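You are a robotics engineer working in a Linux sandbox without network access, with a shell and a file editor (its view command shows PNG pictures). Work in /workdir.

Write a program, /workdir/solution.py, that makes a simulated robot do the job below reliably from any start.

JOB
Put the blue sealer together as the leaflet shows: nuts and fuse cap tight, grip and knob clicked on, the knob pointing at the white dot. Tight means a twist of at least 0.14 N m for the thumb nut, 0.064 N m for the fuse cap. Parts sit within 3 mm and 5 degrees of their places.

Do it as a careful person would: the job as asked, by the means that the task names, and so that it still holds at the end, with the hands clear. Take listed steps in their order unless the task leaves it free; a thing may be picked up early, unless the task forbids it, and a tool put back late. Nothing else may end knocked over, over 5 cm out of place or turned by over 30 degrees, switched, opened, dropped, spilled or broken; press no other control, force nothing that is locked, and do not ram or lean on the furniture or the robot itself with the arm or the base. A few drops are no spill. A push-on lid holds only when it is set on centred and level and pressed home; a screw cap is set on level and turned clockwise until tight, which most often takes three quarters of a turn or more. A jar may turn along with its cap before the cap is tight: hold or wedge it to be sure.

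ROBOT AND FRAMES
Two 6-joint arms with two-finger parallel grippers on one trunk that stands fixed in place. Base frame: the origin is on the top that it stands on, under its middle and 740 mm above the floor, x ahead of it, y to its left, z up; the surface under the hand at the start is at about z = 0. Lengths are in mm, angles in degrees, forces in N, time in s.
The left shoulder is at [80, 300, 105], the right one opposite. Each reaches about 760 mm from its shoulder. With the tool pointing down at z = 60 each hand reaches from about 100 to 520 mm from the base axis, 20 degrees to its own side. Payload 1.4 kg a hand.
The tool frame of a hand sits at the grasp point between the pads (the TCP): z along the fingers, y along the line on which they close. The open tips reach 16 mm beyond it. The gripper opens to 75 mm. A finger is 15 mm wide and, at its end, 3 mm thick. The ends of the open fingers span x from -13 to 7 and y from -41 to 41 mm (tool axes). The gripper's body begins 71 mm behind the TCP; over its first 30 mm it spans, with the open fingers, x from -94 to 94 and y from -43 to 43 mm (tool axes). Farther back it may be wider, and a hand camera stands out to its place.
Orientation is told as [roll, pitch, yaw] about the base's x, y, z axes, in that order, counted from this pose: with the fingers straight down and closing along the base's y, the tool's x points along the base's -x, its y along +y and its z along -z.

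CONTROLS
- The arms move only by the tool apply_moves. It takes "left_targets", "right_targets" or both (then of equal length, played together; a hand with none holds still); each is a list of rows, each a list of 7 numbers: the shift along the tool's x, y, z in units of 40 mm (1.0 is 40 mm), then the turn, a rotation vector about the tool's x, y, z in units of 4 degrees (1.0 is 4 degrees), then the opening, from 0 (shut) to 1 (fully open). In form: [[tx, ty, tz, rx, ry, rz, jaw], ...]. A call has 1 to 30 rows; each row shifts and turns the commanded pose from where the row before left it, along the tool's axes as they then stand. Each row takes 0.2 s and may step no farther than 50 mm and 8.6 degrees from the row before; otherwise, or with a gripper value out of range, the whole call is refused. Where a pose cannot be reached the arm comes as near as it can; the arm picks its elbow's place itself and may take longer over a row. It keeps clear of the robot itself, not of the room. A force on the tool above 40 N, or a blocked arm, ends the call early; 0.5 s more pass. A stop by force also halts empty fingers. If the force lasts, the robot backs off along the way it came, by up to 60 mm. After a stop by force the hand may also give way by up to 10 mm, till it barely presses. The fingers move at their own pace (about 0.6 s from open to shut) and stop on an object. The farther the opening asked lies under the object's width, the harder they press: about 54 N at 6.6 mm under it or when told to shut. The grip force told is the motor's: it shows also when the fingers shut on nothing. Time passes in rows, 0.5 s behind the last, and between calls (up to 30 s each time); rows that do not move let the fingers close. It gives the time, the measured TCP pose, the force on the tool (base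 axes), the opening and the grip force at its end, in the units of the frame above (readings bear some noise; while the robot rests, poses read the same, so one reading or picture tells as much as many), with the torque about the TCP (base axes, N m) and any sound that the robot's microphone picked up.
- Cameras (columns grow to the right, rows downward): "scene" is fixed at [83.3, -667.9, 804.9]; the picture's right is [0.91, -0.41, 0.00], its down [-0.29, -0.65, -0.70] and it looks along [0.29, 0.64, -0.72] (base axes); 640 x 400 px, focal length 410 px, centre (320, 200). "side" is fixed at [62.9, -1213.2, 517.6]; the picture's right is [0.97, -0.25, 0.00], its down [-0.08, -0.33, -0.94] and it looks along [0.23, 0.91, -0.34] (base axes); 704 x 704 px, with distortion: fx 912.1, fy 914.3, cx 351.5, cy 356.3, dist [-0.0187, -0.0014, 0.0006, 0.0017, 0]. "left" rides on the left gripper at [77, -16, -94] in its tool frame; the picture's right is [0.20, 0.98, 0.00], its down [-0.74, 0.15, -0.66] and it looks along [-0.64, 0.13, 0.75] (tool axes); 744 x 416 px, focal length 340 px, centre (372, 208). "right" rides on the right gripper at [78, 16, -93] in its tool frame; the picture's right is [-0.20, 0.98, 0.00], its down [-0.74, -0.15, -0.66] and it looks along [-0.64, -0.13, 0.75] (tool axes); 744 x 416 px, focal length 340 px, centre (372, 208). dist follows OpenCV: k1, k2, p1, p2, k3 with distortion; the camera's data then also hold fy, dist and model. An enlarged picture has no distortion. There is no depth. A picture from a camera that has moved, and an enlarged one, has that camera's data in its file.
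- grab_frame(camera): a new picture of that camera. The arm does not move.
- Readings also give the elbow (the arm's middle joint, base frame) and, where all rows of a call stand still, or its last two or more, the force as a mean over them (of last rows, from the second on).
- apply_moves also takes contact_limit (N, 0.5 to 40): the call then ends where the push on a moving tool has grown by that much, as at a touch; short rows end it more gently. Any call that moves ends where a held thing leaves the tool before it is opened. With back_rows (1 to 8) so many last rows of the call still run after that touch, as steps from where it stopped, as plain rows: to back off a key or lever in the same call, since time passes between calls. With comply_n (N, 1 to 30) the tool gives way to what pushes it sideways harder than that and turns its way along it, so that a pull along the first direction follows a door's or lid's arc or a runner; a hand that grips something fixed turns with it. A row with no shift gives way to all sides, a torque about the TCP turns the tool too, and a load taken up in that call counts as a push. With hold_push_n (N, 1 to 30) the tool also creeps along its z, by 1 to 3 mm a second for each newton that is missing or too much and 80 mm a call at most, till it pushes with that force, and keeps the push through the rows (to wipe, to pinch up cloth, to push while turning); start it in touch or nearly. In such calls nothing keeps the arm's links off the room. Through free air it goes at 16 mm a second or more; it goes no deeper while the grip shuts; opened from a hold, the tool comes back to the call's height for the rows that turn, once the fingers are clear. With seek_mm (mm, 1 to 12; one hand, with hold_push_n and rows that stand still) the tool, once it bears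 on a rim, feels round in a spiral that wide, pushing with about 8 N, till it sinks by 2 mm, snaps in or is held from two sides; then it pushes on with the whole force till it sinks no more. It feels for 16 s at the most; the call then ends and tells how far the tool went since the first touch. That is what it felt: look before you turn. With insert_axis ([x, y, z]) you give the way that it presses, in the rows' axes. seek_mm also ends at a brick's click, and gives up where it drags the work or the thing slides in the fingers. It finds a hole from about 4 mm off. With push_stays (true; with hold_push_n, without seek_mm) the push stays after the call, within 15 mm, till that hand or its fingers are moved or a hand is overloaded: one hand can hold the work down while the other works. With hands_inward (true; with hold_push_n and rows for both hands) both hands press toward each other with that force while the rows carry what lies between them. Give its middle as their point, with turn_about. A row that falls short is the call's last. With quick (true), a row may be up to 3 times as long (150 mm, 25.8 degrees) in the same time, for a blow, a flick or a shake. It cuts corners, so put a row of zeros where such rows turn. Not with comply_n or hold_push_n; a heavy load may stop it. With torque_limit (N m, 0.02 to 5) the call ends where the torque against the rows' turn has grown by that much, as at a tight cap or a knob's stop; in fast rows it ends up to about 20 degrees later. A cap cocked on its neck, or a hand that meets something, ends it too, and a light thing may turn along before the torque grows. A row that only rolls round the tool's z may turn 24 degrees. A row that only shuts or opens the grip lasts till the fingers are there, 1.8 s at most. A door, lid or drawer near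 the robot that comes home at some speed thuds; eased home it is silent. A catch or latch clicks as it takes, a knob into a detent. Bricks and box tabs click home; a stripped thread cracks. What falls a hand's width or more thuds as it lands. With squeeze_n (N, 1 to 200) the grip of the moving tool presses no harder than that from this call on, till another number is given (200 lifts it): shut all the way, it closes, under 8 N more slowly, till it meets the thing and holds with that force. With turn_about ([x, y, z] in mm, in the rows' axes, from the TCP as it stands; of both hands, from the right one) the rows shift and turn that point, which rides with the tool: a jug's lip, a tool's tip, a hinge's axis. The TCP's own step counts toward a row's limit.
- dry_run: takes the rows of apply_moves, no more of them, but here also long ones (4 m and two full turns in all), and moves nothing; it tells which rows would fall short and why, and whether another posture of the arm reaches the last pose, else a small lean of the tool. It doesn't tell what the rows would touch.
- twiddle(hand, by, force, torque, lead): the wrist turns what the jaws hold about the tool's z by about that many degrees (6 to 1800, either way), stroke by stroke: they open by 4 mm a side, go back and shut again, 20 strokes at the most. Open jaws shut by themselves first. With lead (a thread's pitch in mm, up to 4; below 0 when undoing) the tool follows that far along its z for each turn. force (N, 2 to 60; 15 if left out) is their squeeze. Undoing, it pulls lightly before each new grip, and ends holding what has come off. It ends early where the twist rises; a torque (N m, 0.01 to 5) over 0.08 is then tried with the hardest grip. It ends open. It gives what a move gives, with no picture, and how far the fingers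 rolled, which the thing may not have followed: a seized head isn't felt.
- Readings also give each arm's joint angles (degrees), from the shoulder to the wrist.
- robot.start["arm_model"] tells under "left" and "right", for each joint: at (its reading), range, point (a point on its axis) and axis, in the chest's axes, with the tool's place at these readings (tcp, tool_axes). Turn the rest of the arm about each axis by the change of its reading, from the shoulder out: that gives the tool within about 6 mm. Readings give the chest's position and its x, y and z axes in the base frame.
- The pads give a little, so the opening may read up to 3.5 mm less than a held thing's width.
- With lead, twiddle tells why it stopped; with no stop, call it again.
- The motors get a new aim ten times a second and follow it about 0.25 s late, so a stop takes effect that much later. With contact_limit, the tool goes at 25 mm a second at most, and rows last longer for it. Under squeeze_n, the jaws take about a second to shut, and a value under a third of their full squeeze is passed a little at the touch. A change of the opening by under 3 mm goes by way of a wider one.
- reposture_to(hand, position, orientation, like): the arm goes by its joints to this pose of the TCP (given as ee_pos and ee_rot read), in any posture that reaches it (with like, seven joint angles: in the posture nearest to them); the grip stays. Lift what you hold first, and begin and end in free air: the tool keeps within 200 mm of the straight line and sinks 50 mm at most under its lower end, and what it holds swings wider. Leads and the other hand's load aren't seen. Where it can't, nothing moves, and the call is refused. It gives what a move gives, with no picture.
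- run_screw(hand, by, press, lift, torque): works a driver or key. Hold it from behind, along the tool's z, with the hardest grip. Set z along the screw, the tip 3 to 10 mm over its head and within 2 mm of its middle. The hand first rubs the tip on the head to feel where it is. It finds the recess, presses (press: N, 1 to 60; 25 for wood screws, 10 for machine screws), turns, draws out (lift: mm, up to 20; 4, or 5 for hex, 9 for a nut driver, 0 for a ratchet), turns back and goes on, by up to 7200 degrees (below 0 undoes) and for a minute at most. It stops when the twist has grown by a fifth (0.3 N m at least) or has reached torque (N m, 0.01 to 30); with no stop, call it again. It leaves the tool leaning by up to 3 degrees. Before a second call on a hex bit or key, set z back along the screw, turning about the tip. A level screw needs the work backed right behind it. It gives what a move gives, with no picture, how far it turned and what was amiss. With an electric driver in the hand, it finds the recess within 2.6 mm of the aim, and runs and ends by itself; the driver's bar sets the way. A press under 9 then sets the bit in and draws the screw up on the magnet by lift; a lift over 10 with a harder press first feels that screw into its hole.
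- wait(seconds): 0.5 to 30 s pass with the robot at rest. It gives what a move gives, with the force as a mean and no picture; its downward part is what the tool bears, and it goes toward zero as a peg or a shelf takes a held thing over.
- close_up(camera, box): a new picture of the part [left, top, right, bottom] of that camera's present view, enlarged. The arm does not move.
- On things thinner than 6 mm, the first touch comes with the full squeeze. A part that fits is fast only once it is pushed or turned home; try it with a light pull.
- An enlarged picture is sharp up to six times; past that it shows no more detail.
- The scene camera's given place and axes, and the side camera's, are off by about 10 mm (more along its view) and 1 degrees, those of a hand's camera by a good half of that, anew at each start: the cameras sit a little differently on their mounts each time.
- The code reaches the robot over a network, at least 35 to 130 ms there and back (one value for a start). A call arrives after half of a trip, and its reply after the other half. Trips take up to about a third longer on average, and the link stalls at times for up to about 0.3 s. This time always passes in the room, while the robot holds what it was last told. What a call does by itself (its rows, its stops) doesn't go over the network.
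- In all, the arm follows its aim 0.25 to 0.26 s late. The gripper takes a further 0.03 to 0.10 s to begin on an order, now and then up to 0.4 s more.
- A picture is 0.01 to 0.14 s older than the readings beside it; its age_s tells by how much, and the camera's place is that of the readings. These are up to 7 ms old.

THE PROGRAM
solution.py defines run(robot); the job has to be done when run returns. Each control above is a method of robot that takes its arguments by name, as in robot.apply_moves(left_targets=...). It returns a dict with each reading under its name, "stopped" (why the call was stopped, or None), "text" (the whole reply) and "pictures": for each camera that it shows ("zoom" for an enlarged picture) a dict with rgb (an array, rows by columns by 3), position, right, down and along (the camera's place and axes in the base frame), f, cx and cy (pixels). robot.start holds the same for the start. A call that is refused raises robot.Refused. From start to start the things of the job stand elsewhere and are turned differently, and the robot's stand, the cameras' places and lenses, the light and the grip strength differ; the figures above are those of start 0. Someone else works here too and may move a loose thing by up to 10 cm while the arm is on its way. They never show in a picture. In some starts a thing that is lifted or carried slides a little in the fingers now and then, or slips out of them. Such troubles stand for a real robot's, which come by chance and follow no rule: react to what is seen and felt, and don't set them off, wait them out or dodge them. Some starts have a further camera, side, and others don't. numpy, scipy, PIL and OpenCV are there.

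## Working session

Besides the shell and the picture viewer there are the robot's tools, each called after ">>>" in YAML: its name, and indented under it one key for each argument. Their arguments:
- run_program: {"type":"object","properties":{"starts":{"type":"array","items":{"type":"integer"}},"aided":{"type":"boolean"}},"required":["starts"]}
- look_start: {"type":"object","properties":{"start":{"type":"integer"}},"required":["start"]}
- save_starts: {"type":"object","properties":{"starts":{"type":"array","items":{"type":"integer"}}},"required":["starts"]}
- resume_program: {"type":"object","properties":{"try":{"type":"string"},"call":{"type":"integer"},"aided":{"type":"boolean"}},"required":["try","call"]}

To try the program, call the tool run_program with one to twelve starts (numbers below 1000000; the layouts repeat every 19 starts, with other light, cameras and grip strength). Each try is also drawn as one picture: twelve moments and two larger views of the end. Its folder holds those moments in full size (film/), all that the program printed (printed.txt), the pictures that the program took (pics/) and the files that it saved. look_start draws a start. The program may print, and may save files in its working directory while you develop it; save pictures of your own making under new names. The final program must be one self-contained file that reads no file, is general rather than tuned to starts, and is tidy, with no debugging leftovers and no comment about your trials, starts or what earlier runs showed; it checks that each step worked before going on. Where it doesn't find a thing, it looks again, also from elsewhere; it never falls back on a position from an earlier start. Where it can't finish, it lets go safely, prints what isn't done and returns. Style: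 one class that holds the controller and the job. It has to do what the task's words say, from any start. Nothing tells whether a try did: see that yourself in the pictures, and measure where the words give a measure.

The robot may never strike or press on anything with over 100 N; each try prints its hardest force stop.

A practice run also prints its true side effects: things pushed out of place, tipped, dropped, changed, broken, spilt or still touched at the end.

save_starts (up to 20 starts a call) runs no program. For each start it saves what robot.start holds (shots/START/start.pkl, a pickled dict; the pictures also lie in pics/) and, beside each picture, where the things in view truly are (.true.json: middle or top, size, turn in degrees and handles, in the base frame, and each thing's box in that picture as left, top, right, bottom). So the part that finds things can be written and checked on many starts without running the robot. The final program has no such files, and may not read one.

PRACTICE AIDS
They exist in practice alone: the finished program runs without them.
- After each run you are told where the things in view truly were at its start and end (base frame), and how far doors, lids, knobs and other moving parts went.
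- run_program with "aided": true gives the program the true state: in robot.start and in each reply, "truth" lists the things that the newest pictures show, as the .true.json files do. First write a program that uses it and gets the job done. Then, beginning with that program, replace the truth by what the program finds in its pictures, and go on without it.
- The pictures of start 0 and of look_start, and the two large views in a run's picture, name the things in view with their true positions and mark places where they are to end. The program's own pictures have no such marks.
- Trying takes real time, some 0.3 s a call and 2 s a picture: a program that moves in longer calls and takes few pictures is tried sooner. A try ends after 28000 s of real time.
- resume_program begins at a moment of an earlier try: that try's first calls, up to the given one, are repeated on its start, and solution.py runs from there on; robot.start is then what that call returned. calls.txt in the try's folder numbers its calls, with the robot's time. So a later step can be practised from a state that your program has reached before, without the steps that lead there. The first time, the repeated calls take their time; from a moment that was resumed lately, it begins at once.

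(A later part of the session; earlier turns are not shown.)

```bash
cd /workdir; cat src/f_plan.py src/g_handle.py
```

```text
    # -------- planning

    def toil(self, hand, tools, lift):
        """How hard it is for a hand to be at each of some poses and to lift from there."""
        steep = -tools[..., 2, 2] > 0.57
        toil, tools = np.full(steep.shape, np.inf), tools[steep]
        joints = joints_for(self.roots[hand], tools)
        leeway = np.min([self.leeway(hand, joints), self.leeway(hand, joints_for(self.roots[hand], shift(*lift) @ tools))]
                        + [abs(joints - posture).max(1) - 8 for posture in self.refused[hand]], 0)
        tilt = np.degrees(np.arccos(-tools[:, 2, 2].clip(-1, 1)))
        toil[steep] = np.where(leeway > 4, (tilt / 25) ** 2 + (1 - leeway / 20).clip(0) ** 2 + (joints[:, 5] / 150) ** 2, np.inf)
        return toil

    def rate(self, hand, tools, extra, openings, lifts, part):
        """The costs of some poses of the tool, if the hand keeps clear of all but a part after each of the lifts.
        Only the most promising are worked out. After setbacks chance has a say, so that other ways are tried."""
        toil = self.toil(hand, tools, lifts[-1]) + extra + self.random.random(tools.shape[:-2]) * min(self.setbacks / 2, 2)
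        costs, ranked = np.full(toil.shape, np.inf), np.argsort(toil, axis=None)[:np.isfinite(toil).sum()]
        for first in range(0, len(ranked), 400):
            some = np.unravel_index(ranked[first:first + 400], toil.shape)
            clear = np.min([self.clearance(hand, joints_for(self.roots[hand], shift(*lift) @ tools[some]),
                                           np.broadcast_to(openings, toil.shape)[some], (), [part], PARKED) for lift in lifts], 0)
            costs[some] = toil[some] + np.where(clear > 0.3, 2 / clear.clip(1), np.inf)
            if np.isfinite(costs).sum() > 100:
                break
        return costs

    def options(self, hand, part, pose, lifts, room, allowed=True):
        """For each grasp, the cost at the best of a part's like poses, with `room` beside the part, and that pose."""
        kind = part.kind
        poses = pose @ kind.turns
        costs = self.rate(hand, poses[:, None] @ kind.grasps, np.where(allowed, kind.awkward / 2, np.inf), kind.widths + 2 * room, lifts, part)
        return costs.min(0), poses[costs.argmin(0)]

    def taking(self, hand, part, pose):
        return self.options(hand, part, pose, np.outer([0, 20], UP), 4)

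    def fitting(self, hand, part, goal):
        kind = part.kind
        return self.options(hand, part, self.base @ goal, np.outer([kind.drop, kind.entry + 8], self.base[:3, :3] @ kind.way), 2, ~kind.rough)

    def resting_places(self, part, rest):
        """Poses on the table where a part may be set down, well clear of all else."""
        kind, middle = part.kind, 0.6 * self.base[1, 3]
        x, y, yaw = self.random.uniform((130, middle - 300, 0), (480, middle + 300, 360), (700, 3)).T
        poses = shift(x, y) @ turn(Z, yaw) @ rest
        gaps = self.gaps(apply(poses, kind.balls[:, :3]), kind.balls[:, 3], [part], floor=False).min(1)
        return poses[(gaps > 22) & (y > self.base[1, 3] - 330)][:200]

    def meeting(self, hand, part, grasp, other):
        """A low posture in which a hand holds a part by one grasp so that the other hand can take it by another."""
        kind, poses = part.kind, shift(*self.random.uniform((170, -220, 70), (450, 220, 240), (12000, 3)).T)
        poses[:, :3, :3] = Rotation.from_quat(self.random.normal(size=(len(poses), 4))).as_matrix()
        postures = {who: np.array([joints_for(self.roots[who], poses @ tool @ shift(z=-back)) for back in (0, 55)])
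                    for who, tool in ((hand, grasp), (OTHER[hand], other))}
        leeway = np.min([self.leeway(who, joints).min(0) for who, joints in postures.items()], 0)
        over_base = self.gaps(place_of(poses) * [1, 1, 0], 0, self.parts, floor=False) < 60
        load = np.c_[apply(inverse(grasp), kind.balls[:, :3]), kind.balls[:, 3]]
        for i in np.argsort(np.where(leeway > 10, poses[:, Z, 3] - 3 * leeway.clip(0, 25) + 50 * over_base, np.inf))[:min(60, (leeway > 10).sum())]:
            arms = [arm_balls(who, self.roots[who], joints[:1, i], kind.width + 10) for who, joints in postures.items()]
            if apart(*arms[0], arms[1][0][0], arms[1][1])[0] > -1 and all(
                    self.clearance(who, joints[:, i], FULL_OPENING, load if who == hand else (), [part], PARKED).min() > 18
                    for who, joints in postures.items()):
                return postures[hand][0, i]
        return None

    def handover(self, hand, part, costs, onward):
        """The best way for a hand to take a part and pass it to the other, given what each grasp costs either."""
        kind, pairs = part.kind, []
        turned, second = grid(range(len(kind.turns)), np.flatnonzero(np.isfinite(onward))).astype(int).T
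        others = kind.turns[turned] @ kind.grasps[second]
        middles, radii = hand_balls(OTHER[hand], kind.widths[second] + 12)
        for first in np.argsort(costs)[:min(16, np.isfinite(costs).sum())]:
            mine, sizes = hand_balls(hand, kind.widths[first] + 8)
            room = apart(apply(others, middles), radii, apply(kind.squared[first], mine), sizes)
            total = costs[first] + onward[second] + np.where(room > 0.5, 8 / room.clip(1), np.inf)
            pairs += [(total[i], first, i) for i in np.argsort(total)[:3] if np.isfinite(total[i])]
        for cost, first, i in sorted(pairs)[:12]:
            posture = self.meeting(hand, part, kind.squared[first], others[i])
            if posture is not None:
                return SimpleNamespace(cost=cost, grasp=first, posture=posture, turned=kind.turns[turned[i]], second=second[i])
        return None

    def plan(self, parts, goal):
        """Which of some like parts to take next, with which hand and grasp, and where to put it: at its goal or,
        where a new grasp does better, on the table or into the other hand. None if there is no way."""
        kind, plans = parts[0].kind, []
        fits = {hand: self.fitting(hand, parts[0], goal) for hand in SIDES}
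        takes = {(part, hand): self.taking(hand, part, part.pose) for part in parts for hand in SIDES}
        toppled = [part for part in parts if part.pose[Z, Z] < 0.7 and kind is not PIN]
        unsure = toppled if kind is KNOB else []

        def consider(puts, extra, final):
            for (part, hand), (costs, poses) in takes.items():
                total = costs + puts[hand][0] + (np.inf if final and part in unsure else extra)
                best = total.argmin()
                plans.append(SimpleNamespace(cost=total[best], part=part, hand=hand, grasp=best, start=poses[best],
                                             end=puts[hand][1][best], final=final, passing=None))

        def roughly(hand, costs):
            best = np.argsort(costs)[:40]
            tools = (places[:, None] @ kind.turns[::2 - kind.long])[:, :, None] @ kind.grasps[best]
            return (self.toil(hand, tools, 20 * UP) + costs[best]).min((1, 2))

        consider(fits, 0, True)
        if min(plan.cost for plan in plans) > 4 and kind is not FUSE:
            places = self.resting_places(parts[0], kind.rests[0])
            there = np.min([roughly(hand, costs) for (_, hand), (costs, _) in takes.items()], 0)
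            onward = np.min([roughly(hand, fits[hand][0]) for hand in SIDES], 0)
            for place in places[np.argsort(there + onward.clip(0, 20))[:5]]:
                puts = {hand: self.taking(hand, parts[0], place) for hand in SIDES}
                consider(puts, 1.5 + min(20, *((puts[hand][0] + fits[hand][0]).min() for hand in SIDES)), False)
        for (part, hand), (costs, poses) in takes.items():
            if min(plan.cost for plan in plans) > costs.min() + 9 and (part in toppled or kind is FUSE):
                onward, ends = fits[OTHER[hand]]
                spare = np.where(kind.rough | (kind is FUSE), np.inf, 6 + kind.awkward + 3 * (1 + kind.grasps[:, Z, Z]))
                passing = self.handover(hand, part, costs, spare if part in unsure else np.minimum(onward, spare))
                if passing is not None:
                    plans.append(SimpleNamespace(
                        cost=passing.cost + 6, part=part, hand=hand, grasp=passing.grasp, start=poses[passing.grasp], passing=passing,
                        end=ends[passing.second], final=np.isfinite(onward[passing.second]) and part not in unsure))
        return min((plan for plan in plans if np.isfinite(plan.cost)), key=lambda plan: plan.cost, default=None)

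    # -------- handling

    def surroundings(self, kind, pose, margin):
        return apply(pose, grid(*np.transpose([kind.low - margin, kind.high + margin])))

    def open_for(self, hand, posture, openings, enough, without=()):
        """Chooses the widest of some openings that leaves the hand room enough in a posture, else the roomiest."""
        openings = np.minimum(openings, FULL_OPENING)
        self.jaw[hand] = openings[self.clearance(hand, [posture] * len(openings), openings, (), without).clip(None, enough).argmax()]

    def approach(self, hand, part, pose, grasp):
        """Brings the open hand in front of a part."""
        posture = self.posture(hand, pose @ part.kind.grasps[grasp] @ shift(z=-45))
        self.open_for(hand, posture, part.kind.widths[grasp] + np.arange(40, 7, -8), 8)
        self.go(hand, posture)

    def enclose(self, hand, part, pose, grasp):
        """Brings the open fingers round a part."""
        kind, tool = part.kind, pose @ part.kind.grasps[grasp]
        self.open_for(hand, self.posture(hand, tool), kind.widths[grasp] + np.arange(14, 5, -2), 3, [part])
        tips, back = apply(kind.grasps[grasp], TIP * UP)[0], -kind.grasps[grasp][:3, Z]
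        deep = np.clip((np.where(back > 0, kind.high - tips, tips - kind.low) / abs(back).clip(1e-3)).min() + 4, 7, 22)
        self.glide(hand, tool @ shift(z=-deep - 10), pace=8)
        self.arrive(hand, tool @ shift(z=-deep), 1.3)
        self.glide(hand, tool, pace=2.5)

    def feel_table(self, hand, part):
        """The table's height beside a part that the fingers are round, as their tips feel it, if they can get there."""
        tool, tips = self.tool(hand), grid((-4.7, 3.8), (self.jaw[hand] / 2 + 1) * np.array([-1, 1]), [TIP])
        height = apply(tool, tips)[:, Z].min()
        if height > 13 or self.clearance(hand, self.posture(hand, shift(z=2 - height) @ tool), self.jaw[hand], (), [part])[0] < 0.3:
            return None
        self.glide(hand, shift(z=-height - 7) @ tool, pace=2.5)
        return apply(self.tool(hand), tips)[:, Z].min()

    def clasp(self, hand, part, pose, grasp):
        """Shuts the fingers on a part and checks that they have it."""
        kind = part.kind
        self.grip(hand, 0, squeeze_n=kind.squeeze)
        self.note("gripped", kind.name, self.opening(hand), step_between(pose @ kind.grasps[grasp], self.tool(hand)))
        if not max(kind.widths[grasp] - 4.5, 1) < self.opening(hand) < kind.widths[grasp] + 4:
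            self.mistakes.append((kind, apply(pose, kind.middle)[0]))
            if part.pose is not None:
                part.lose()
            raise Setback(f"the {kind.name} was not caught")
        part.pose, part.grasp, part.in_hand = None, grasp, between_pads(inverse(self.tool(hand)) @ pose, kind.squared[grasp])
        self.load[hand] = part

    def take(self, hand, part, pose, grasp):
        """Takes hold of a part where it lies."""
        kind, part.pose = part.kind, pose
        self.park(OTHER[hand])
        self.approach(hand, part, pose, grasp)
        view = self.look(hand, self.surroundings(kind, pose, 14))
        pose, score = self.refind(view, part, 7)
        self.note("before", kind.name, score, step_between(part.pose, pose), view.n, pose)
        if score < (0.25 if kind is not FUSE else 0.1):
            raise Setback(f"the {kind.name} is not where it was")
        part.pose = pose
        self.enclose(hand, part, pose, grasp)
        bottom = extent(kind.bodies, pose)[0][Z]
        table = self.feel_table(hand, part) if bottom < 4 else None
        self.note("table", table, bottom)
        if table is not None:
            sight = place_of(view.camera) - part.middle()
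            pose = shift(*sight * (min(table, 6) - bottom) / sight[Z]) @ pose
            self.enclose(hand, part, pose, grasp)
        self.clasp(hand, part, pose, grasp)

    def lift(self, hand):
        self.glide(hand, shift(z=16) @ self.tool(hand))
        self.glide(hand, shift(z=26) @ self.tool(hand), pace=10)

    def hand_over(self, hand, passing):
        """Passes a hand's load to the other hand."""
        taker, part = OTHER[hand], self.load[hand]
        self.go(hand, passing.posture)
        self.approach(taker, part, self.tool(hand) @ part.in_hand @ passing.turned, passing.second)
        tool = self.tool(hand)
        points = np.vstack([self.surroundings(part.kind, tool @ part.in_hand, 12), apply(tool, grid((-30, 10), (-30, 30), [-20]))])
        mine, theirs = ([self.look(who), self.look(who, points)] for who in (hand, taker))
        bodies = hand_bodies(self.opening(hand)) + placed(part.kind.bodies, part.in_hand, True)
        bare = [SimpleNamespace(**{**vars(view), "blockers": view.blockers[:2]}) for view in theirs]
        seen = search(bare[:1], bodies, tool, grid(*[spaced(12, 1.5)] * 3, [0], [0], [0]), 2.5)[0]
        seen, score = fit(bare, bodies, tool, (6, 6, 6, 1, 1, 1), 8, seen)
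        self.note("passing", part.kind.name, score, step_between(tool, seen), [v.n for v in mine + theirs], tool, seen, part.in_hand, self.opening(hand))
        for view in theirs:
            view.camera = tool @ inverse(seen) @ view.camera
        self.sight_load(hand, mine + theirs)
        pose = seen @ part.in_hand @ passing.turned
        self.enclose(taker, part, pose, passing.second)
        self.clasp(taker, part, pose, passing.second)
        self.load[hand] = None
        self.back_off(hand)
        self.park(hand)

    def sight_base(self, hand, points):
        """A whole picture, one enlarged round some points, and the base's pose as they show it."""
        views = [self.look(hand), self.look(hand, points)]
        loads = [(part.kind.bodies, self.tool(holder) @ part.in_hand, 2.0) for holder, part in self.load.items() if part is not None]
        seen = [SimpleNamespace(**{**vars(view), "blockers": view.blockers + loads}) for view in views]
        guess, slack = levelled(self.base, BASE_HEIGHT), (12, 12, 5, 0.8, 0.8, 3)
        pose = search(seen[:1], self.sealer, self.base, steps_round(self.base, seen[0], spaced(12, 1), spaced(4, 4), yaw=spaced(3, 1.5)), 1.5)[0]
        pose = fit(seen[:1], self.sealer, guess, slack, 6, pose)[0]
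        pose, score = fit(seen, self.sealer, guess, slack, 5, pose)
        self.note("base", score, step_between(guess, pose), views[0].n, pose)
        self.base_lost = score < 0.4
        if self.base_lost:
            raise Setback("the base was not made out")
        return views, pose

    def observe(self, hand, points, watched=True):
        """Pictures of work on the base from the working hand and from the other, brought into line by the base."""
        views, self.base = self.sight_base(hand, points)
        if watched:
            more, base = self.sight_base(OTHER[hand], points)
            for view in more:
                view.camera = self.base @ inverse(base) @ view.camera
            views += more
        for view in views:
            view.blockers = view.blockers + [(self.sealer, self.base, -0.5)]
        return views

    def watch(self, hand, kind, pose, across=True):
        """Sends a hand to where its camera sees a part from above, or from another side than the other hand's does."""
        points = apply(pose, grid(np.linspace(kind.low[X], kind.high[X], 5), [0], [kind.high[Z]]))
        eye = place_of(self.tool(OTHER[hand]) @ self.mount[OTHER[hand]]) if across else None
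        self.jaw[hand] = FULL_OPENING
        self.go(hand, self.vantage(hand, np.vstack([points, points - 15 * UP]), (200, 400) if across else (170, 260), eye=eye)[0])

    def gather(self, kind, pose):
        """Sends both hands to look at a place on the base, and tells the one that looks from above."""
        hand = self.nearest(place_of(pose))
        self.park(OTHER[hand])
        self.watch(hand, kind, pose, False)
        self.watch(OTHER[hand], kind, pose)
        return hand

    def sight_part(self, views, kind, guess, trials, slack, axes):
        """Fits a part to pairs of whole and enlarged pictures: near a guess or, if that is clearly better,
        near the best of some trial motions, which are tried in turns."""
        pose = guess
        for motions in trials:
            pose = search(views[1::2], kind.bodies, pose, step_between(pose, motions @ pose), 3)[0]
        fits = [fit(views if kind.long else views[1::2], kind.bodies, guess, slack, 6, start, axes) for start in (guess, pose)]
        pose, score = fits[fits[1][1] > fits[0][1] + 0.03]
        return pointed(views[1], pose) if kind is KNOB and pose[Z, Z] > 0.9 else pose, score

    def sight_load(self, hand, views):
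        """Brings up to date how a part sits in the hand."""
        part, tool = self.load[hand], self.tool(hand)
        kind, pinch = part.kind, tool @ PINCH
        guess = tool @ between_pads(part.in_hand, kind.squared[part.grasp])
        x, z, tilt = grid(spaced(7.2, 0.8), spaced(6.4, 0.8), spaced(12, 1.5)).T
        slack, axes = ((3, 1.2, 2, 0.05, 2, 1.5), guess) if kind.long else ((3, 1, 2, 0.3, 2, 0.3), tool)
        pose, score = self.sight_part(views, kind, guess, [pinch @ shift(x, 0, z) @ turn(Y, tilt) @ inverse(pinch)], slack, axes)
        self.note("load", kind.name, score, step_between(pinch, pose @ inverse(guess) @ pinch), [v.n for v in views], pose, self.base, [likeness(v, kind.bodies, pose) for v in views[1::2]])
        if score > 0.4:
            part.in_hand = inverse(tool) @ pose

    def tool_for(self, hand, goal, lift):
        """The tool's pose that holds its load `lift` short of a goal on the base."""
        part = self.load[hand]
        return self.base @ shift(*lift * part.kind.way) @ goal @ inverse(part.in_hand)

    def misses(self, kind, pose, goal):
        """How far a part's ends are from their places at most: along the way that it comes, and across it."""
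        gaps = apply(inverse(self.base) @ pose, kind.ends) - apply(goal, kind.ends)
        askew = 0.6 * abs(yaw_of(inverse(self.base @ goal) @ pose)) if kind is KNOB else 0
        return (gaps @ kind.way).max(), max(length(np.cross(gaps, kind.way)).max(), askew)

    def at_place(self, kind, middle, goal):
        """Whether a part with its middle there is in its place, or partly so."""
        gap = apply(inverse(self.base), middle)[0] - apply(goal, kind.middle)[0]
        return gap @ kind.way < kind.entry + 2 and length(np.cross(gap, kind.way)) < 7

    def measure(self, hand, goal):
        """Looks at the load and the base, and tells how the load misses its goal."""
        part = self.load[hand]
        points = [self.surroundings(part.kind, pose, 8) for pose in (self.base @ goal, self.tool(hand) @ part.in_hand)]
        self.sight_load(hand, self.observe(hand, np.vstack(points)))
        self.note("misses", *self.misses(part.kind, self.tool(hand) @ part.in_hand, goal), step_between(self.base @ goal, self.tool(hand) @ part.in_hand))
        return self.misses(part.kind, self.tool(hand) @ part.in_hand, goal)

    def inspect(self, hand, part, goal, watched=True):
        """Looks how a part that has been let go misses its goal."""
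        kind, place = part.kind, self.base @ goal
        self.grip(hand, FULL_OPENING)
        views = self.observe(hand, self.surroundings(kind, place, 14), watched)
        place = self.base @ goal
        lift, x, y, yaw = grid(np.arange(-2, kind.entry + 2), spaced(4 * watched * (not kind.long), 1), spaced(4 * watched, 1),
                               spaced(600 / kind.high[X] * kind.long, 70 / kind.high[X])).T
        trials = [self.base @ shift(*np.outer(lift, kind.way).T) @ goal @ shift(x, y) @ turn(Z, yaw) @ inverse(place),
                  place @ shift(spaced(12 * kind.long, 0.7)) @ inverse(place)]
        slack = (3, 3, 4, 2 - 1.5 * kind.long, 2, 4) if watched else (0.3, 0.3, 4, 1, 1, 4)
        part.pose, score = self.sight_part(views, kind, place, trials, slack, place)
        self.note("inspect", kind.name, score, step_between(place, part.pose), [v.n for v in views], part.pose, self.base, [likeness(v, kind.bodies, part.pose) for v in views[1::2]])
        if score < 0.35:
            part.lose()
            return np.inf, np.inf
        return self.misses(kind, part.pose, goal)

    def back_off(self, hand):
        """Opens the fingers a little and draws them back."""
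        self.grip(hand, self.opening(hand) + 9)
        self.glide(hand, self.tool(hand) @ shift(z=-14), pace=3)
        self.glide(hand, self.tool(hand) @ shift(z=-28), pace=10)

    def let_go(self, hand):
        part, self.load[hand] = self.load[hand], None
        part.pose, part.in_hand = self.tool(hand) @ part.in_hand, None
        self.back_off(hand)

    def set_down(self, hand, pose):
        """Stands the load on the table."""
        part = self.load[hand]
        tool = pose @ inverse(part.in_hand)
        self.go(hand, self.posture(hand, shift(z=28) @ tool))
        self.glide(hand, shift(z=-3) @ tool)
        self.let_go(hand)
        part.pose, part.fallen = pose, part.fallen and part.kind.rough[part.grasp]

    def put_away(self, hand):
        """Sets the load down wherever that is easy, upright if it can be."""
        part = self.load[hand]
        self.park(OTHER[hand])
        for rest in part.kind.rests:
            poses = self.resting_places(part, rest)[:, None] @ part.kind.turns
            far = length(place_of(poses) - place_of(self.tool(hand))) / 300
            costs = self.rate(hand, poses @ inverse(part.in_hand), far, self.opening(hand) + 9, np.outer([1.5, 28], UP), part)
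            if np.isfinite(costs).any():
                return self.set_down(hand, poses[np.unravel_index(costs.argmin(), costs.shape)])
        raise Setback(f"there is no place for the {part.kind.name}")

    def rub(self, part, spots, moves):
        """Sets the shut fingertips on the handiest of some spots on a part and slides them through some moves."""
        yaw, tilt, lean = grid(np.arange(0, 360, 30), spaced(50, 10), spaced(45, 15)).T
        tools = shift(*spots.T)[:, None] @ turn(Z, yaw) @ turn(Y, tilt) @ turn(X, lean) @ DOWN @ shift(z=-TIP)
        lifts = np.array([3 * UP, moves[-1] + 3 * UP, 25 * UP])
        costs = {hand: self.rate(hand, tools, np.arange(len(spots))[:, None] / 2, 0, lifts, part) for hand in SIDES}
        hand = min(SIDES, key=lambda hand: costs[hand].min())
        if not np.isfinite(costs[hand]).any():
            raise Setback(f"the {part.kind.name} can't be reached")
        tool = tools[np.unravel_index(costs[hand].argmin(), costs[hand].shape)]
        self.park(OTHER[hand])
        self.jaw[hand] = FULL_OPENING / 2
        self.go(hand, self.posture(hand, shift(z=25) @ tool @ shift(z=-20)))
        before = part.pose
        part.pose = self.refind(self.look(hand, self.surroundings(part.kind, before, 14)), part, 7)[0]
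        tool = shift(*place_of(part.pose) - place_of(before)) @ tool
        self.jaw[hand] = 0
        self.glide(hand, shift(z=20) @ tool, pace=8)
        self.arrive(hand, shift(z=12) @ tool, 1.3)
        self.glide(hand, *shift(*(np.vstack([0 * UP, moves]) - 7 * UP).T) @ tool, pace=2.5)
        self.glide(hand, shift(z=25) @ self.tool(hand), pace=6)

    def drag(self, part):
        """Slides a part that no hand can take toward where there is more room and the reach is shorter."""
        kind, angles = part.kind, np.arange(16) * np.pi / 8
        moves = 55 * np.c_[np.cos(angles), np.sin(angles), 0 * angles]
        points = apply(part.pose, kind.balls[:, :3]) + np.multiply.outer([0.2, 0.6, 1], moves)[:, :, None]
        room = self.gaps(points, 0, [part], floor=False).min(2).clip(None, 45).sum(0)
        reach = np.min([abs(length(part.middle() + moves - place_of(root)) - 300).clip(100) for root in self.roots.values()], 0)
        move = moves[(room - reach + self.random.random(16) * 8 * self.setbacks).argmax()]
        spots = apply(part.pose, kind.middle + np.outer([0, -0.3, 0.3, -0.6, 0.6][:1 + 4 * kind.long], (kind.high - kind.middle) * (1, 0, 0)))
        self.rub(part, spots + (extent(kind.bodies[:1], part.pose)[1][Z] - part.middle()[Z]) * UP, [move])
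        part.pose = shift(*move) @ part.pose
        part.lose()

    def fetch(self, kind, goal, part=None):
        """Gets a part into a hand in a grasp that suits its goal. Tells the hand and how the part is to be turned there."""
        for _ in range(7):
            parts = self.locate(kind) if part is None or part.pose is None else [part]
            plan = self.plan(parts, goal)
            part = parts[0] if plan is None else plan.part
            there = self.at_place(kind, part.middle(), goal)
            if not there:
                if not self.examine(part, self.nearest(part.middle()) if plan is None else plan.hand):
                    continue
                plan = self.plan([part], goal)
            if plan is None:
                self.drag(part)
                continue
            self.note("plan", kind.name, plan.hand, plan.cost, plan.final, plan.passing is not None, -(plan.start @ kind.grasps[plan.grasp])[2, 2], kind.rough[plan.grasp])
            hand, end = plan.hand, inverse(self.base) @ plan.end
            self.take(hand, part, plan.start, plan.grasp)
            if not (there and plan.final):
                self.lift(hand)
            if plan.passing is not None:
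                self.hand_over(hand, plan.passing)
                hand = OTHER[hand]
            if plan.final:
                return hand, end
            if plan.passing is None:
                self.set_down(hand, plan.end)
            else:
                self.put_away(hand)
        raise Setback(f"the {kind.name} could not be taken in a way that suits its place")
```

```bash
cd /workdir; cat src/h_fit.py; cd dev; ls; cat harness.py drops.py x9.py x10.py mk.sh build.py ed.py
```

```text
    # -------- fitting

    def line_up(self, hand, goal):
        """Brings the load just in front of its place, and tells how far."""
        part = self.load[hand]
        for attempt in range(3):
            self.arrive(hand, self.tool_for(hand, goal, part.kind.entry + 3), 0.8, apply(part.in_hand, part.kind.balls[:, :3]))
            short, aside = self.measure(hand, goal)
            if aside < 1 + 0.3 * attempt:
                break
        return short

    def wiggle(self, hand, tool, middle, way, arm=np.inf):
        """Feels round in a spiral about a pose of the tool, across a way and, with an `arm`, turning about `middle`."""
        count = np.arange(1, 29)
        size = np.interp(count, [0, 22, 28], [1, 4.5, 0])
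        first = unit(np.cross(way, (1, 0, 0)))
        across = np.outer(size * np.cos(0.8 * count), first) + np.outer(size * np.sin(0.8 * count), np.cross(way, first))
        tools = shift(*(middle + across).T) @ turn(Z, np.degrees(size * np.sin(0.5 * count) / arm)) @ shift(*-middle) @ tool
        self.steer(hand, [self.posture(hand, pose) for pose in (*tools, tool)])

    def advance(self, hand, goal, short):
        """Moves the load in, a little at a time, and feels round where it is held up. Tells whether it got in."""
        part, snags, snagged = self.load[hand], 0, False
        kind, way = part.kind, self.base[:3, :3] @ part.kind.way
        while snags < 3:
            depth = max(min(short, kind.entry + 3) - (6 if snagged else 10), kind.drop - 1.5)
            self.glide(hand, self.tool_for(hand, goal, depth), pace=2)
            if snagged:
                self.wiggle(hand, self.tool_for(hand, goal, depth), place_of(self.base @ goal), way, 100 if kind.long and way[Z] > 0.5 else np.inf)
            before, (short, aside) = short, self.measure(hand, goal)
            if part.clicked or short < min(kind.entry - 1.6, kind.drop + kind.play + 0.8) and aside < 2.5:
                return True
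            snagged = short > before - 2.5 or short > depth + 4
            snags += snagged
        return False

    def insert(self, hand, goal):
        """Brings the load into its place, as far as it is to be held."""
        part = self.load[hand]
        kind = part.kind
        if not self.at_place(kind, apply(self.tool(hand) @ part.in_hand, kind.middle)[0], goal):
            self.go(hand, self.posture(hand, shift(z=16) @ self.tool_for(hand, goal, kind.entry + 5)))
        self.watch(OTHER[hand], kind, self.base @ shift(*(kind.entry + 3) * kind.way) @ goal)
        short = self.measure(hand, goal)[0]
        for _ in range(3):
            if short > kind.entry - 1.6:
                short = self.line_up(hand, goal)
            if self.advance(hand, goal, short):
                return self.glide(hand, self.tool_for(hand, goal, kind.drop - 1.5), pace=2.5)
            short = kind.entry + 6
            self.glide(hand, self.tool_for(hand, goal, short))
        raise Setback(f"the {kind.name} does not go in")

    def press(self, hand, goal):
        """Presses the load down on its place till it clicks, or with about 30 N."""
        part, tool = self.load[hand], self.tool_for(hand, goal, 0)
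        for depth in range(5, 80, 5):
            if part.clicked or self.reply[hand + "_wrist_force"][Z] > 30 or (tool - self.tool(hand))[Z, 3] > 8:
                break
            if self.lead(hand, [self.posture(hand, shift(z=-depth) @ tool)] * 2):
                break
            self.note("press", depth, np.array(self.reply[hand + "_wrist_force"]), step_between(tool, self.tool(hand)), self.reply.get("heard"))
        self.steer(hand, [self.posture(hand, self.tool(hand))] * 2)

    def strokes(self, axis, width):
        """The hand, and the tool's poses about an upright axis, for the longest and straightest stroke clockwise."""
        yaws, found = np.arange(360, -360, -7.5), []
        for hand in SIDES:
            x, y, _ = place_of(axis) - place_of(self.roots[hand])
            radial = shift(*place_of(axis)) @ turn(Z, np.degrees(np.arctan2(y, x)))
            for outward, tilt in grid([0, 5, 10, 15], [0, -10, 10, -20, 20, -30, 30]):
                tools = radial @ turn(Y, -outward) @ turn(Z, yaws) @ turn(Y, tilt) @ DOWN @ shift(z=4 - TIP)
                free = np.isfinite(self.toil(hand, tools, 8 * UP))
                if free.any():
                    free[free] = self.clearance(hand, joints_for(self.roots[hand], tools[free]), width + 10, (), self.parts, PARKED) > 0
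                    run = max(np.split(np.arange(len(yaws)), np.flatnonzero(np.diff(free)) + 1), key=lambda run: free[run].sum())
                    found.append((free[run].sum() / (1 + (outward / 8) ** 2 + (tilt / 20) ** 2), hand, tools[run]))
        worth, hand, tools = max(found, key=lambda option: option[0], default=(0, None, None))
        if not worth or len(tools) < 6:
            raise Setback("there is no room to turn the hand")
        return hand, tools

    def screw(self, part, goal):
        """Screws a part down, stroke by stroke with a light grip, then tightens it with the hardest."""
        kind = part.kind
        head = shift(z=kind.high[Z] - 3.5)
        hand, tools = self.strokes(self.base @ goal @ head, kind.width)
        tools = inverse(self.base) @ tools
        self.note("strokes", hand, len(tools), np.degrees(np.arccos(-tools[[0, -1], 2, 2].clip(-1, 1))))
        self.park(OTHER[hand])
        at, self.jaw[hand] = len(tools) // 2, kind.width + 11
        self.go(hand, self.posture(hand, self.base @ shift(z=kind.drop + 32) @ tools[at]))
        lift = min(self.inspect(hand, part, goal, False)[0], kind.drop + 1)
        self.jaw[hand] = kind.width + 11
        self.glide(hand, self.base @ shift(z=lift + 22) @ tools[at], pace=10)
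        self.arrive(hand, self.base @ shift(z=lift + 10) @ tools[at], 1.3)
        self.glide(hand, self.base @ shift(z=lift) @ tools[at])
        for _ in range(int(3200 / 7.5 / (len(tools) - 1)) + 3):
            postures = np.array([self.posture(hand, tool) for tool in self.base @ shift(z=lift) @ tools])
            self.steer(hand, [*postures[at:0:-3], postures[0]], quick=True)
            self.sag[hand] += (postures[0] - self.joints(hand)) / 2
            self.grip(hand, 0, squeeze_n=10)
            if abs(self.opening(hand) - kind.width) > 3:
                raise Setback(f"the fingers lost the {kind.name}")
            stopped = self.lead(hand, [*postures[3:-1:3], postures[-1]], torque_limit=0.1 if kind.twist > 0.1 else 0.06, quick=True)
            at = abs(postures[:, 5] - self.joints(hand)[5]).argmin()
            self.note("stroke", at, self.reply[hand + "_torque"][Z], self.opening(hand), apply(inverse(self.base @ goal) @ self.tool(hand), [(0, 0, TIP)])[0], stopped and stopped[20:60], self.reply.get("heard"))
            lift = max(0.0, lift - at * 7.5 / 360 * 0.8)
            self.grip(hand, kind.width + 11)
            if stopped and "torque" in stopped:
                self.steer(hand, [*postures[at:0:-3], postures[0]], quick=True)
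                tight = self.tighten(hand, postures, kind.twist)
                at = abs(postures[:, 5] - self.joints(hand)[5]).argmin()
                if tight:
                    self.back_off(hand)
                    return hand
                self.grip(hand, kind.width + 11)
        raise Setback(f"the {kind.name} does not get tight")

    def tighten(self, hand, postures, twist):
        """Turns on in small steps till the readings, which include the wrist's friction, show well over a twist."""
        self.grip(hand, 0, squeeze_n=200)
        twists, wanted = [0.0], 0.07 + 1.6 * twist
        for share in np.arange(0.3, min(len(postures) - 1, 64 * twist), 2 * twist):
            posture = postures[int(share)] + share % 1 * (postures[int(share) + 1] - postures[int(share)])
            self.steer(hand, [posture] * 2)
            twists.append(self.reply[hand + "_torque"][Z])
            if np.mean(twists[-2:]) > wanted or twists[-1] > 1.3 * wanted:
                self.note("tight", np.round(twists, 2).tolist(), self.reply.get("heard"))
                return True
        self.note("not tight", np.round(twists, 2).tolist())
        return False

    # -------- the steps

    def find_peg(self, goal):
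        """The palm grip's place on the pressure arm, which has some play on its hinge."""
        hand = self.gather(GRIP, self.base @ goal @ shift(z=-16))
        views = self.observe(hand, self.surroundings(GRIP, self.base @ goal @ shift(z=-10), 25))
        for view in views:
            view.blockers = view.blockers[:-1]
        arm = self.base @ goal @ inverse(PEG)
        hinge = arm @ shift(132, 0, 11)
        yaw, pitch = grid(spaced(2.5, 0.15), spaced(1.2, 0.15)).T
        pose, score = self.sight_part(views, LEVER, arm, [hinge @ turn(Z, yaw) @ turn(Y, pitch) @ inverse(hinge)], (1, 3, 2, 0.3, 0.6, 1.2), arm)
        self.note("inspect", LEVER.name, score, step_between(arm, pose), [v.n for v in views], pose, self.base, [likeness(v, LEVER.bodies, pose) for v in views[1::2]])
        if score < 0.3:
            raise Setback("the peg was not made out")
        return shift(*place_of(inverse(self.base) @ pose @ PEG))

    def sits(self, part, short, aside):
        """Whether a part that misses its goal by so much sits as it should before any screwing."""
        kind, allowance = part.kind, min(0.25 * self.setbacks, 1)
        clicked = part.clicked or not kind.clicks or self.setbacks > 2
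        return clicked and short < kind.play + (kind.drop if kind.twist else 0) + allowance and aside < 2.2 + allowance

    def rub_in(self, part, goal):
        """Works a clamp strip that lies on its dowels down onto them, since the fingers can't grasp it there."""
        spot = (40 * np.sign((part.pose[:3, X] @ UP) or 1), 0, part.kind.high[Z])
        spots = apply(part.pose, [spot])
        size, angle = np.linspace(0, 4, 16), np.arange(16) * 1.2
        move = (apply(self.base @ goal, [spot]) - spots) * (1, 1, 0)
        self.rub(part, spots, np.vstack([move + np.c_[size * np.cos(angle), size * np.sin(angle), 0 * size], move]))

    def install(self, kind, goal):
        """Does one step of the leaflet and checks it. An earlier attempt may have left the part at its place."""
        if kind is GRIP:
            goal = self.find_peg(goal)
        part = next((part for part in self.parts if part.kind is kind and part.middle() is not None
                     and length(part.middle() - apply(self.base @ goal, kind.middle)[0]) < kind.entry + 25), None)
        if part is None or not self.sits(part, *self.inspect(self.gather(kind, self.base @ goal), part, goal)):
            if kind is STRIP and part is not None and part.pose is not None and self.setbacks % 3:
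                self.rub_in(part, goal)
                hand = self.gather(kind, self.base @ goal)
            else:
                hand, goal = self.fetch(kind, goal, part)
                part = self.load[hand]
                self.insert(hand, goal)
                if kind.clicks:
                    self.press(hand, goal)
                self.let_go(hand)
            if not self.sits(part, *self.inspect(hand, part, goal)):
                raise Setback(f"the {kind.name} does not sit right")
        if kind.twist and self.inspect(self.screw(part, goal), part, goal, False)[0] > 2.5 + self.setbacks / 2:
            raise Setback(f"the {kind.name} is not down on its seat")
        self.parts.remove(part)
        self.sealer = self.sealer + placed(kind.bodies, goal)

    def recover(self, goal):
        """Brings both hands into free air, and empty, after a setback."""
        for hand in sorted(SIDES, key=lambda hand: self.load[hand] is not None):
            part = self.load[hand]
            if part is None:
                if self.clearance(hand, self.joints(hand), self.opening(hand))[0] < 8:
                    self.back_off(hand)
            elif part.clicked:
                self.let_go(hand)
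            else:
                if self.at_place(part.kind, apply(self.tool(hand) @ part.in_hand, part.kind.middle)[0], goal):
                    self.glide(hand, shift(*self.base[:3, :3] @ part.kind.way * (part.kind.entry + 6)) @ self.tool(hand))
                if self.clearance(hand, self.joints(hand), self.opening(hand), self.load_balls(hand))[0] < 8:
                    self.glide(hand, shift(z=25) @ self.tool(hand))
                self.put_away(hand)
        if self.base_lost:
            self.relocate_base()

    def persist(self, action, goal, tries):
        """Tries an action again and again till it works, and tells whether it did."""
        for self.setbacks in range(tries):
            try:
                if self.setbacks:
                    self.recover(goal)
                action()
                return True
            except (Setback, ValueError) as setback:
                print(f"Setback: {setback}")
                self.note("setback", repr(setback))
        return False

    def clear_away(self, goal):
        self.recover(goal)
        for hand in SIDES:
            self.jaw[hand] = FULL_OPENING
            self.park(hand)

    def assemble(self):
        """Does the whole job, or as much of it as can be done in the leaflet's order."""
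        done, goal = 0, SAME
        if self.persist(self.calibrate, goal, 3) and self.persist(self.survey, goal, 3):
            for kind, goal in STEPS:
                if not self.persist(lambda: self.install(kind, goal), goal, 12):
                    break
                done += 1
        self.persist(lambda: self.clear_away(goal), goal, 4)
        left = ", ".join(kind.name for kind, _ in STEPS[done:])
        print(f"Not done: {left}." if left else "The sealer is put together.")


def run(robot):
    SealerAssembly(robot).assemble()
__pycache__
a.py
acq.py
armerr.py
armerr2.py
armerr7.pkl
base5.pkl
base7.pkl
build.py
c1.py
c2.py
c3.py
c4.py
cache
cal.pkl
cal_base.py
cal_base2.py
cal_base3.py
cal_base4.py
cal_finger.py
cal_parts.py
calib.py
cams5.pkl
d1.py
d2.py
drops.py
ds.py
e1.py
ed.py
f1.py
f2.py
fake.py
fr.py
g.py
harness.py
j1.py
k1.py
k2.py
k3.py
k4.py
kin.py
lf.py
lib.py
mk.sh
mkcache.py
mkseq.py
mkset.py
models.py
n.py
o.py
o2.py
p1.py
p2.py
q.py
r.py
rob.py
room.pkl
seq.pkl
set.pkl
sight.pkl
sq.py
src_020
src_021
t.py
t1.py
t2.py
t3.py
t4.py
t5.py
top.py
tri.py
tri2.py
u.py
util.py
vis.py
x1.py
x10.py
x2.py
x3.py
x4.py
x5.py
x6.py
x7.py
x8.py
x9.py
import pickle, time, traceback
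np.set_printoptions(precision=1, suppress=True, linewidth=170)
class Tap:
    def __init__(s, robot): s.robot = robot; s.start = robot.start; s.Refused = robot.Refused; s.n = 0; s.log = []; s.spent = {}
    def __getattr__(s, name):
        def f(**k):
            t = time.time(); r = getattr(s.robot, name)(**k); s.n += 1
            s.spent[name] = s.spent.get(name, 0) + time.time() - t
            s.log.append((name, k, {a: b for a, b in r.items() if a not in ('pictures',)}))
            return r
        return f
def packed(v):
    w = SimpleNamespace(**vars(v))
    if w.rgb.ndim == 3: w.rgb = cv2.imencode('.jpg', v.rgb, [cv2.IMWRITE_JPEG_QUALITY, 96, cv2.IMWRITE_JPEG_SAMPLING_FACTOR, cv2.IMWRITE_JPEG_SAMPLING_FACTOR_444])[1]
    return w
class Dev(SealerAssembly):
    views = []; notes = []
    def look(s, *a, **k):
        v = super().look(*a, **k); s.views.append(v); v.n = s.robot.n
        if len(s.views) > 9 and not any(s.views[-9] is w for w in s.survey_views): s.views[-9] = packed(s.views[-9])
        return v
    def note(s, *w): s.notes.append((s.robot.n, s.reply['time'], *w))
    def dump(s):
        out = [packed(v) for v in s.views]
        pickle.dump(dict(notes=s.notes, fixtures=s.fixtures, limits=s.limits, parts=[(p.kind.name, p.pose) for p in s.parts], views=out, log=s.robot.log, offsets=s.offsets, roots=s.roots, mount=s.mount, base=s.base, start={k: v for k, v in s.robot.start.items()}), open('dev.pkl', 'wb'))
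SHARED = {k.name: k for k, _ in STEPS} | dict(BOARD=BOARD, LEAFLET=LEAFLET)
class Pk(pickle.Pickler):
    def persistent_id(s, o): return next((n for n, k in SHARED.items() if k is o), None)
class Un(pickle.Unpickler):
    def persistent_load(s, n): return SHARED[n]
def checkpoint(s, **more):
    d = {k: v for k, v in vars(s).items() if k not in ('robot', 'survey_views', 'parts', 'load')}
    d['parts'] = [vars(p) for p in s.parts]; d['load'] = {h: None if p is None else s.parts.index(p) for h, p in s.load.items()}
    d['reply'] = {k: v for k, v in s.reply.items() if k != 'pictures'}
    Pk(open(f'state{s.robot.n}.pkl', 'wb')).dump((d, {**s.robot.start, 'pictures': {h: s.robot.start['pictures'][h] for h in SIDES}}, more, s.robot.n)); s.note('checkpoint', s.robot.n)
def restore(robot):
    import glob
    for f in sorted(glob.glob('/workdir/runs/*/state*.pkl'))[::-1]:
        d, start, more, n = Un(open(f, 'rb')).load()
        if all(abs(np.subtract(d['reply'][h + '_ee_pos'], robot.start[h + '_ee_pos'])).max() < 6 for h in SIDES) and abs(d['reply']['time'] - robot.start['time']) < 20: break
    else: raise SystemError('no state')
    tap = Tap(robot); tap.start = start; tap.n = n; s = Dev(tap); vars(s).update(d); s.parts = [Part(**p) for p in d['parts']]
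    s.load = {h: None if i is None else s.parts[i] for h, i in d['load'].items()}; s.more = more; s.reply = robot.start; return s
def run(robot):
    s = restore(robot) if robot.start['time'] > 1 else Dev(Tap(robot)); t = time.time()
    try: experiment(s)
    except Exception: traceback.print_exc()
    print('sim', round(s.reply['time']), 'cpu', round(time.process_time()), 'real', round(time.time() - t), {k: round(v) for k, v in s.robot.spent.items()}, 'calls', s.robot.n)
    s.dump()
def cached(s):
    import glob
    for f in sorted(glob.glob('/workdir/dev/cache/*.pkl')):
        D = pickle.load(open(f, 'rb'))
        if D['key'] == list(s.robot.start['left_ee_pos']) + list(s.robot.start['right_ee_pos']): break
    else:
        s.number = -1; s.calibrate(); s.survey(); return
    s.number = int(f.split('/')[-1][:-4])
    for hand in SIDES: s.play(hand, [shift(z=25) @ s.aim[hand]]); s.park(hand)
    s.offsets, s.mount, s.roots, s.base, s.limits = D['offsets'], D['mount'], D['roots'], D['base'], D['limits']; s.limits[0, 2] = 0
    s.fixtures = [({2: LEAFLET, 6: BOARD}[n], p) for n, p in D['fixtures']]; s.first_mount = dict(s.mount)
    for p, (n, pose) in zip(s.parts, D['parts']): p.pose = pose
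def dropping(s, plan):
    """plan: {step index: 't' or 'b'}; the load is let fall on the way once"""
    insert = s.insert; rng = np.random.default_rng(s.number + 100)
    def f(hand, goal):
        where = plan.pop(s.step, None)
        if where:
            part = s.load[hand]; there = s.tool_for(hand, goal, 0)
            for _ in range(300):
                if where == 'b': t = shift(*rng.normal(size=2) * 14, part.kind.entry + rng.uniform(8, 30)) @ there
                else:
                    t = s.tool(hand).copy(); t[:3, 3] += np.r_[(place_of(there) - place_of(t))[:2] * rng.uniform(0, .7) + rng.normal(size=2) * 25, rng.uniform(15, 60)]
                    if s.gaps(place_of(t)[None] * [1, 1, 0], 0, s.parts, False)[0] < 10: continue
                t = t @ nudge([0, 0, 0, *rng.normal(size=3) * (5 if where == 'b' else 16)]); j = joints_for(s.roots[hand], t)
                if s.leeway(hand, j) > 6 and s.clearance(hand, j, s.opening(hand) + 10, s.load_balls(hand))[0] > 5: break
            s.go(hand, j); w = s.opening(hand); s.grip(hand, w + 12); s.note('dropped', part.kind.name, where, place_of(s.tool(hand))); s.grip(hand, 0)
        return insert(hand, goal)
    s.insert = f
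class Enough(Exception): pass
def steps(s, which, tries=4, most=280):
    look = s.look
    def f(*a, **k):
        if s.reply['time'] > s.until: raise Enough
        return look(*a, **k)
    s.look = f
    for s.step in which:
        kind, goal = STEPS[s.step]; t = time.process_time(); s.until = s.reply['time'] + most
        try: ok = s.persist(lambda: s.install(kind, goal), goal, tries)
        except Enough: ok = None
        except Exception: traceback.print_exc(); ok = None
        print('==', kind.name, ok, round(s.reply['time']), round(time.process_time() - t), flush=True)
        s.until = 1e9; s.note('done', kind.name, ok)
        if not ok: s.setbacks = 0; s.persist(lambda: s.recover(goal), goal, 1)
import os
def experiment(s):
    cached(s)
    for i in eval(os.environ.get('STEPS','range(15)')):
        kind,goal=STEPS[i];t=time.time()
        ok=s.persist(lambda: s.install(kind,goal),goal,3)
        print(kind.name,ok,round(s.reply['time']),round(time.time()-t),flush=True)
    s.clear_away(goal)
DROPS = {8: {0: 't', 1: 't', 2: 'b', 4: 'b'}, 12: {2: 't', 3: 't', 4: 't', 5: 't', 6: 'b'}, 13: {9: 't', 10: 't', 11: 't', 12: 't'},
         15: {9: 'b', 10: 'b', 11: 'b', 12: 'b'}, 17: {0: 'b', 1: 'b', 2: 't', 13: 't'}, 10: {2: 't', 10: 't', 11: 't', 13: 'b', 14: 't'}}
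def experiment(s):
    cached(s)
    if s.number in DROPS:
        plan = dict(DROPS[s.number]); dropping(s, plan); screw = s.screw
        s.screw = lambda part, goal: (_ for _ in ()).throw(StopIteration)
        install = s.install
        def f(kind, goal):
            try: install(kind, goal)
            except StopIteration:
                part = min((p for p in s.parts if p.kind is kind and p.pose is not None), key=lambda p: length(p.middle() - place_of(s.base @ goal)))
                s.parts.remove(part); s.sealer = s.sealer + placed(kind.bodies, shift(z=kind.drop) @ goal)
        s.install = f
        which = set(plan) | ({4, 12} if 13 in plan or 12 in plan else set())
        steps(s, sorted(which), 3, 230)
    else:
        steps(s, [4, 9, 10, 11, 12, 13, 14] if s.number >= 0 else [4, 5, 6, 7, 12, 13, 14], 3)
cd /workdir/dev; cat harness.py "$@" > /tmp/x.py; python build.py /tmp/x.py; python -m py_compile /workdir/solution.py
import glob,sys
src=''.join(open(f).read() for f in sorted(glob.glob('/workdir/src/[a-y]_*.py')))
open('/workdir/dev/lib.py','w').write(src)
if len(sys.argv)>1:
    open('/workdir/solution.py','w').write(src if sys.argv[1]=='final' else src+'\n\n'+open(sys.argv[1]).read())
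def edit(name,*pairs):
    p='/workdir/src/'+name;s=open(p).read()
    for a,b in pairs:
        assert s.count(a)==1,(name,a[:70],s.count(a))
        s=s.replace(a,b)
    open(p,'w').write(s)
def between(name,a,b):
    s=open('/workdir/src/'+name).read();i=s.index(a);return s[i:s.index(b,i+1)] if b else s[i:]
```

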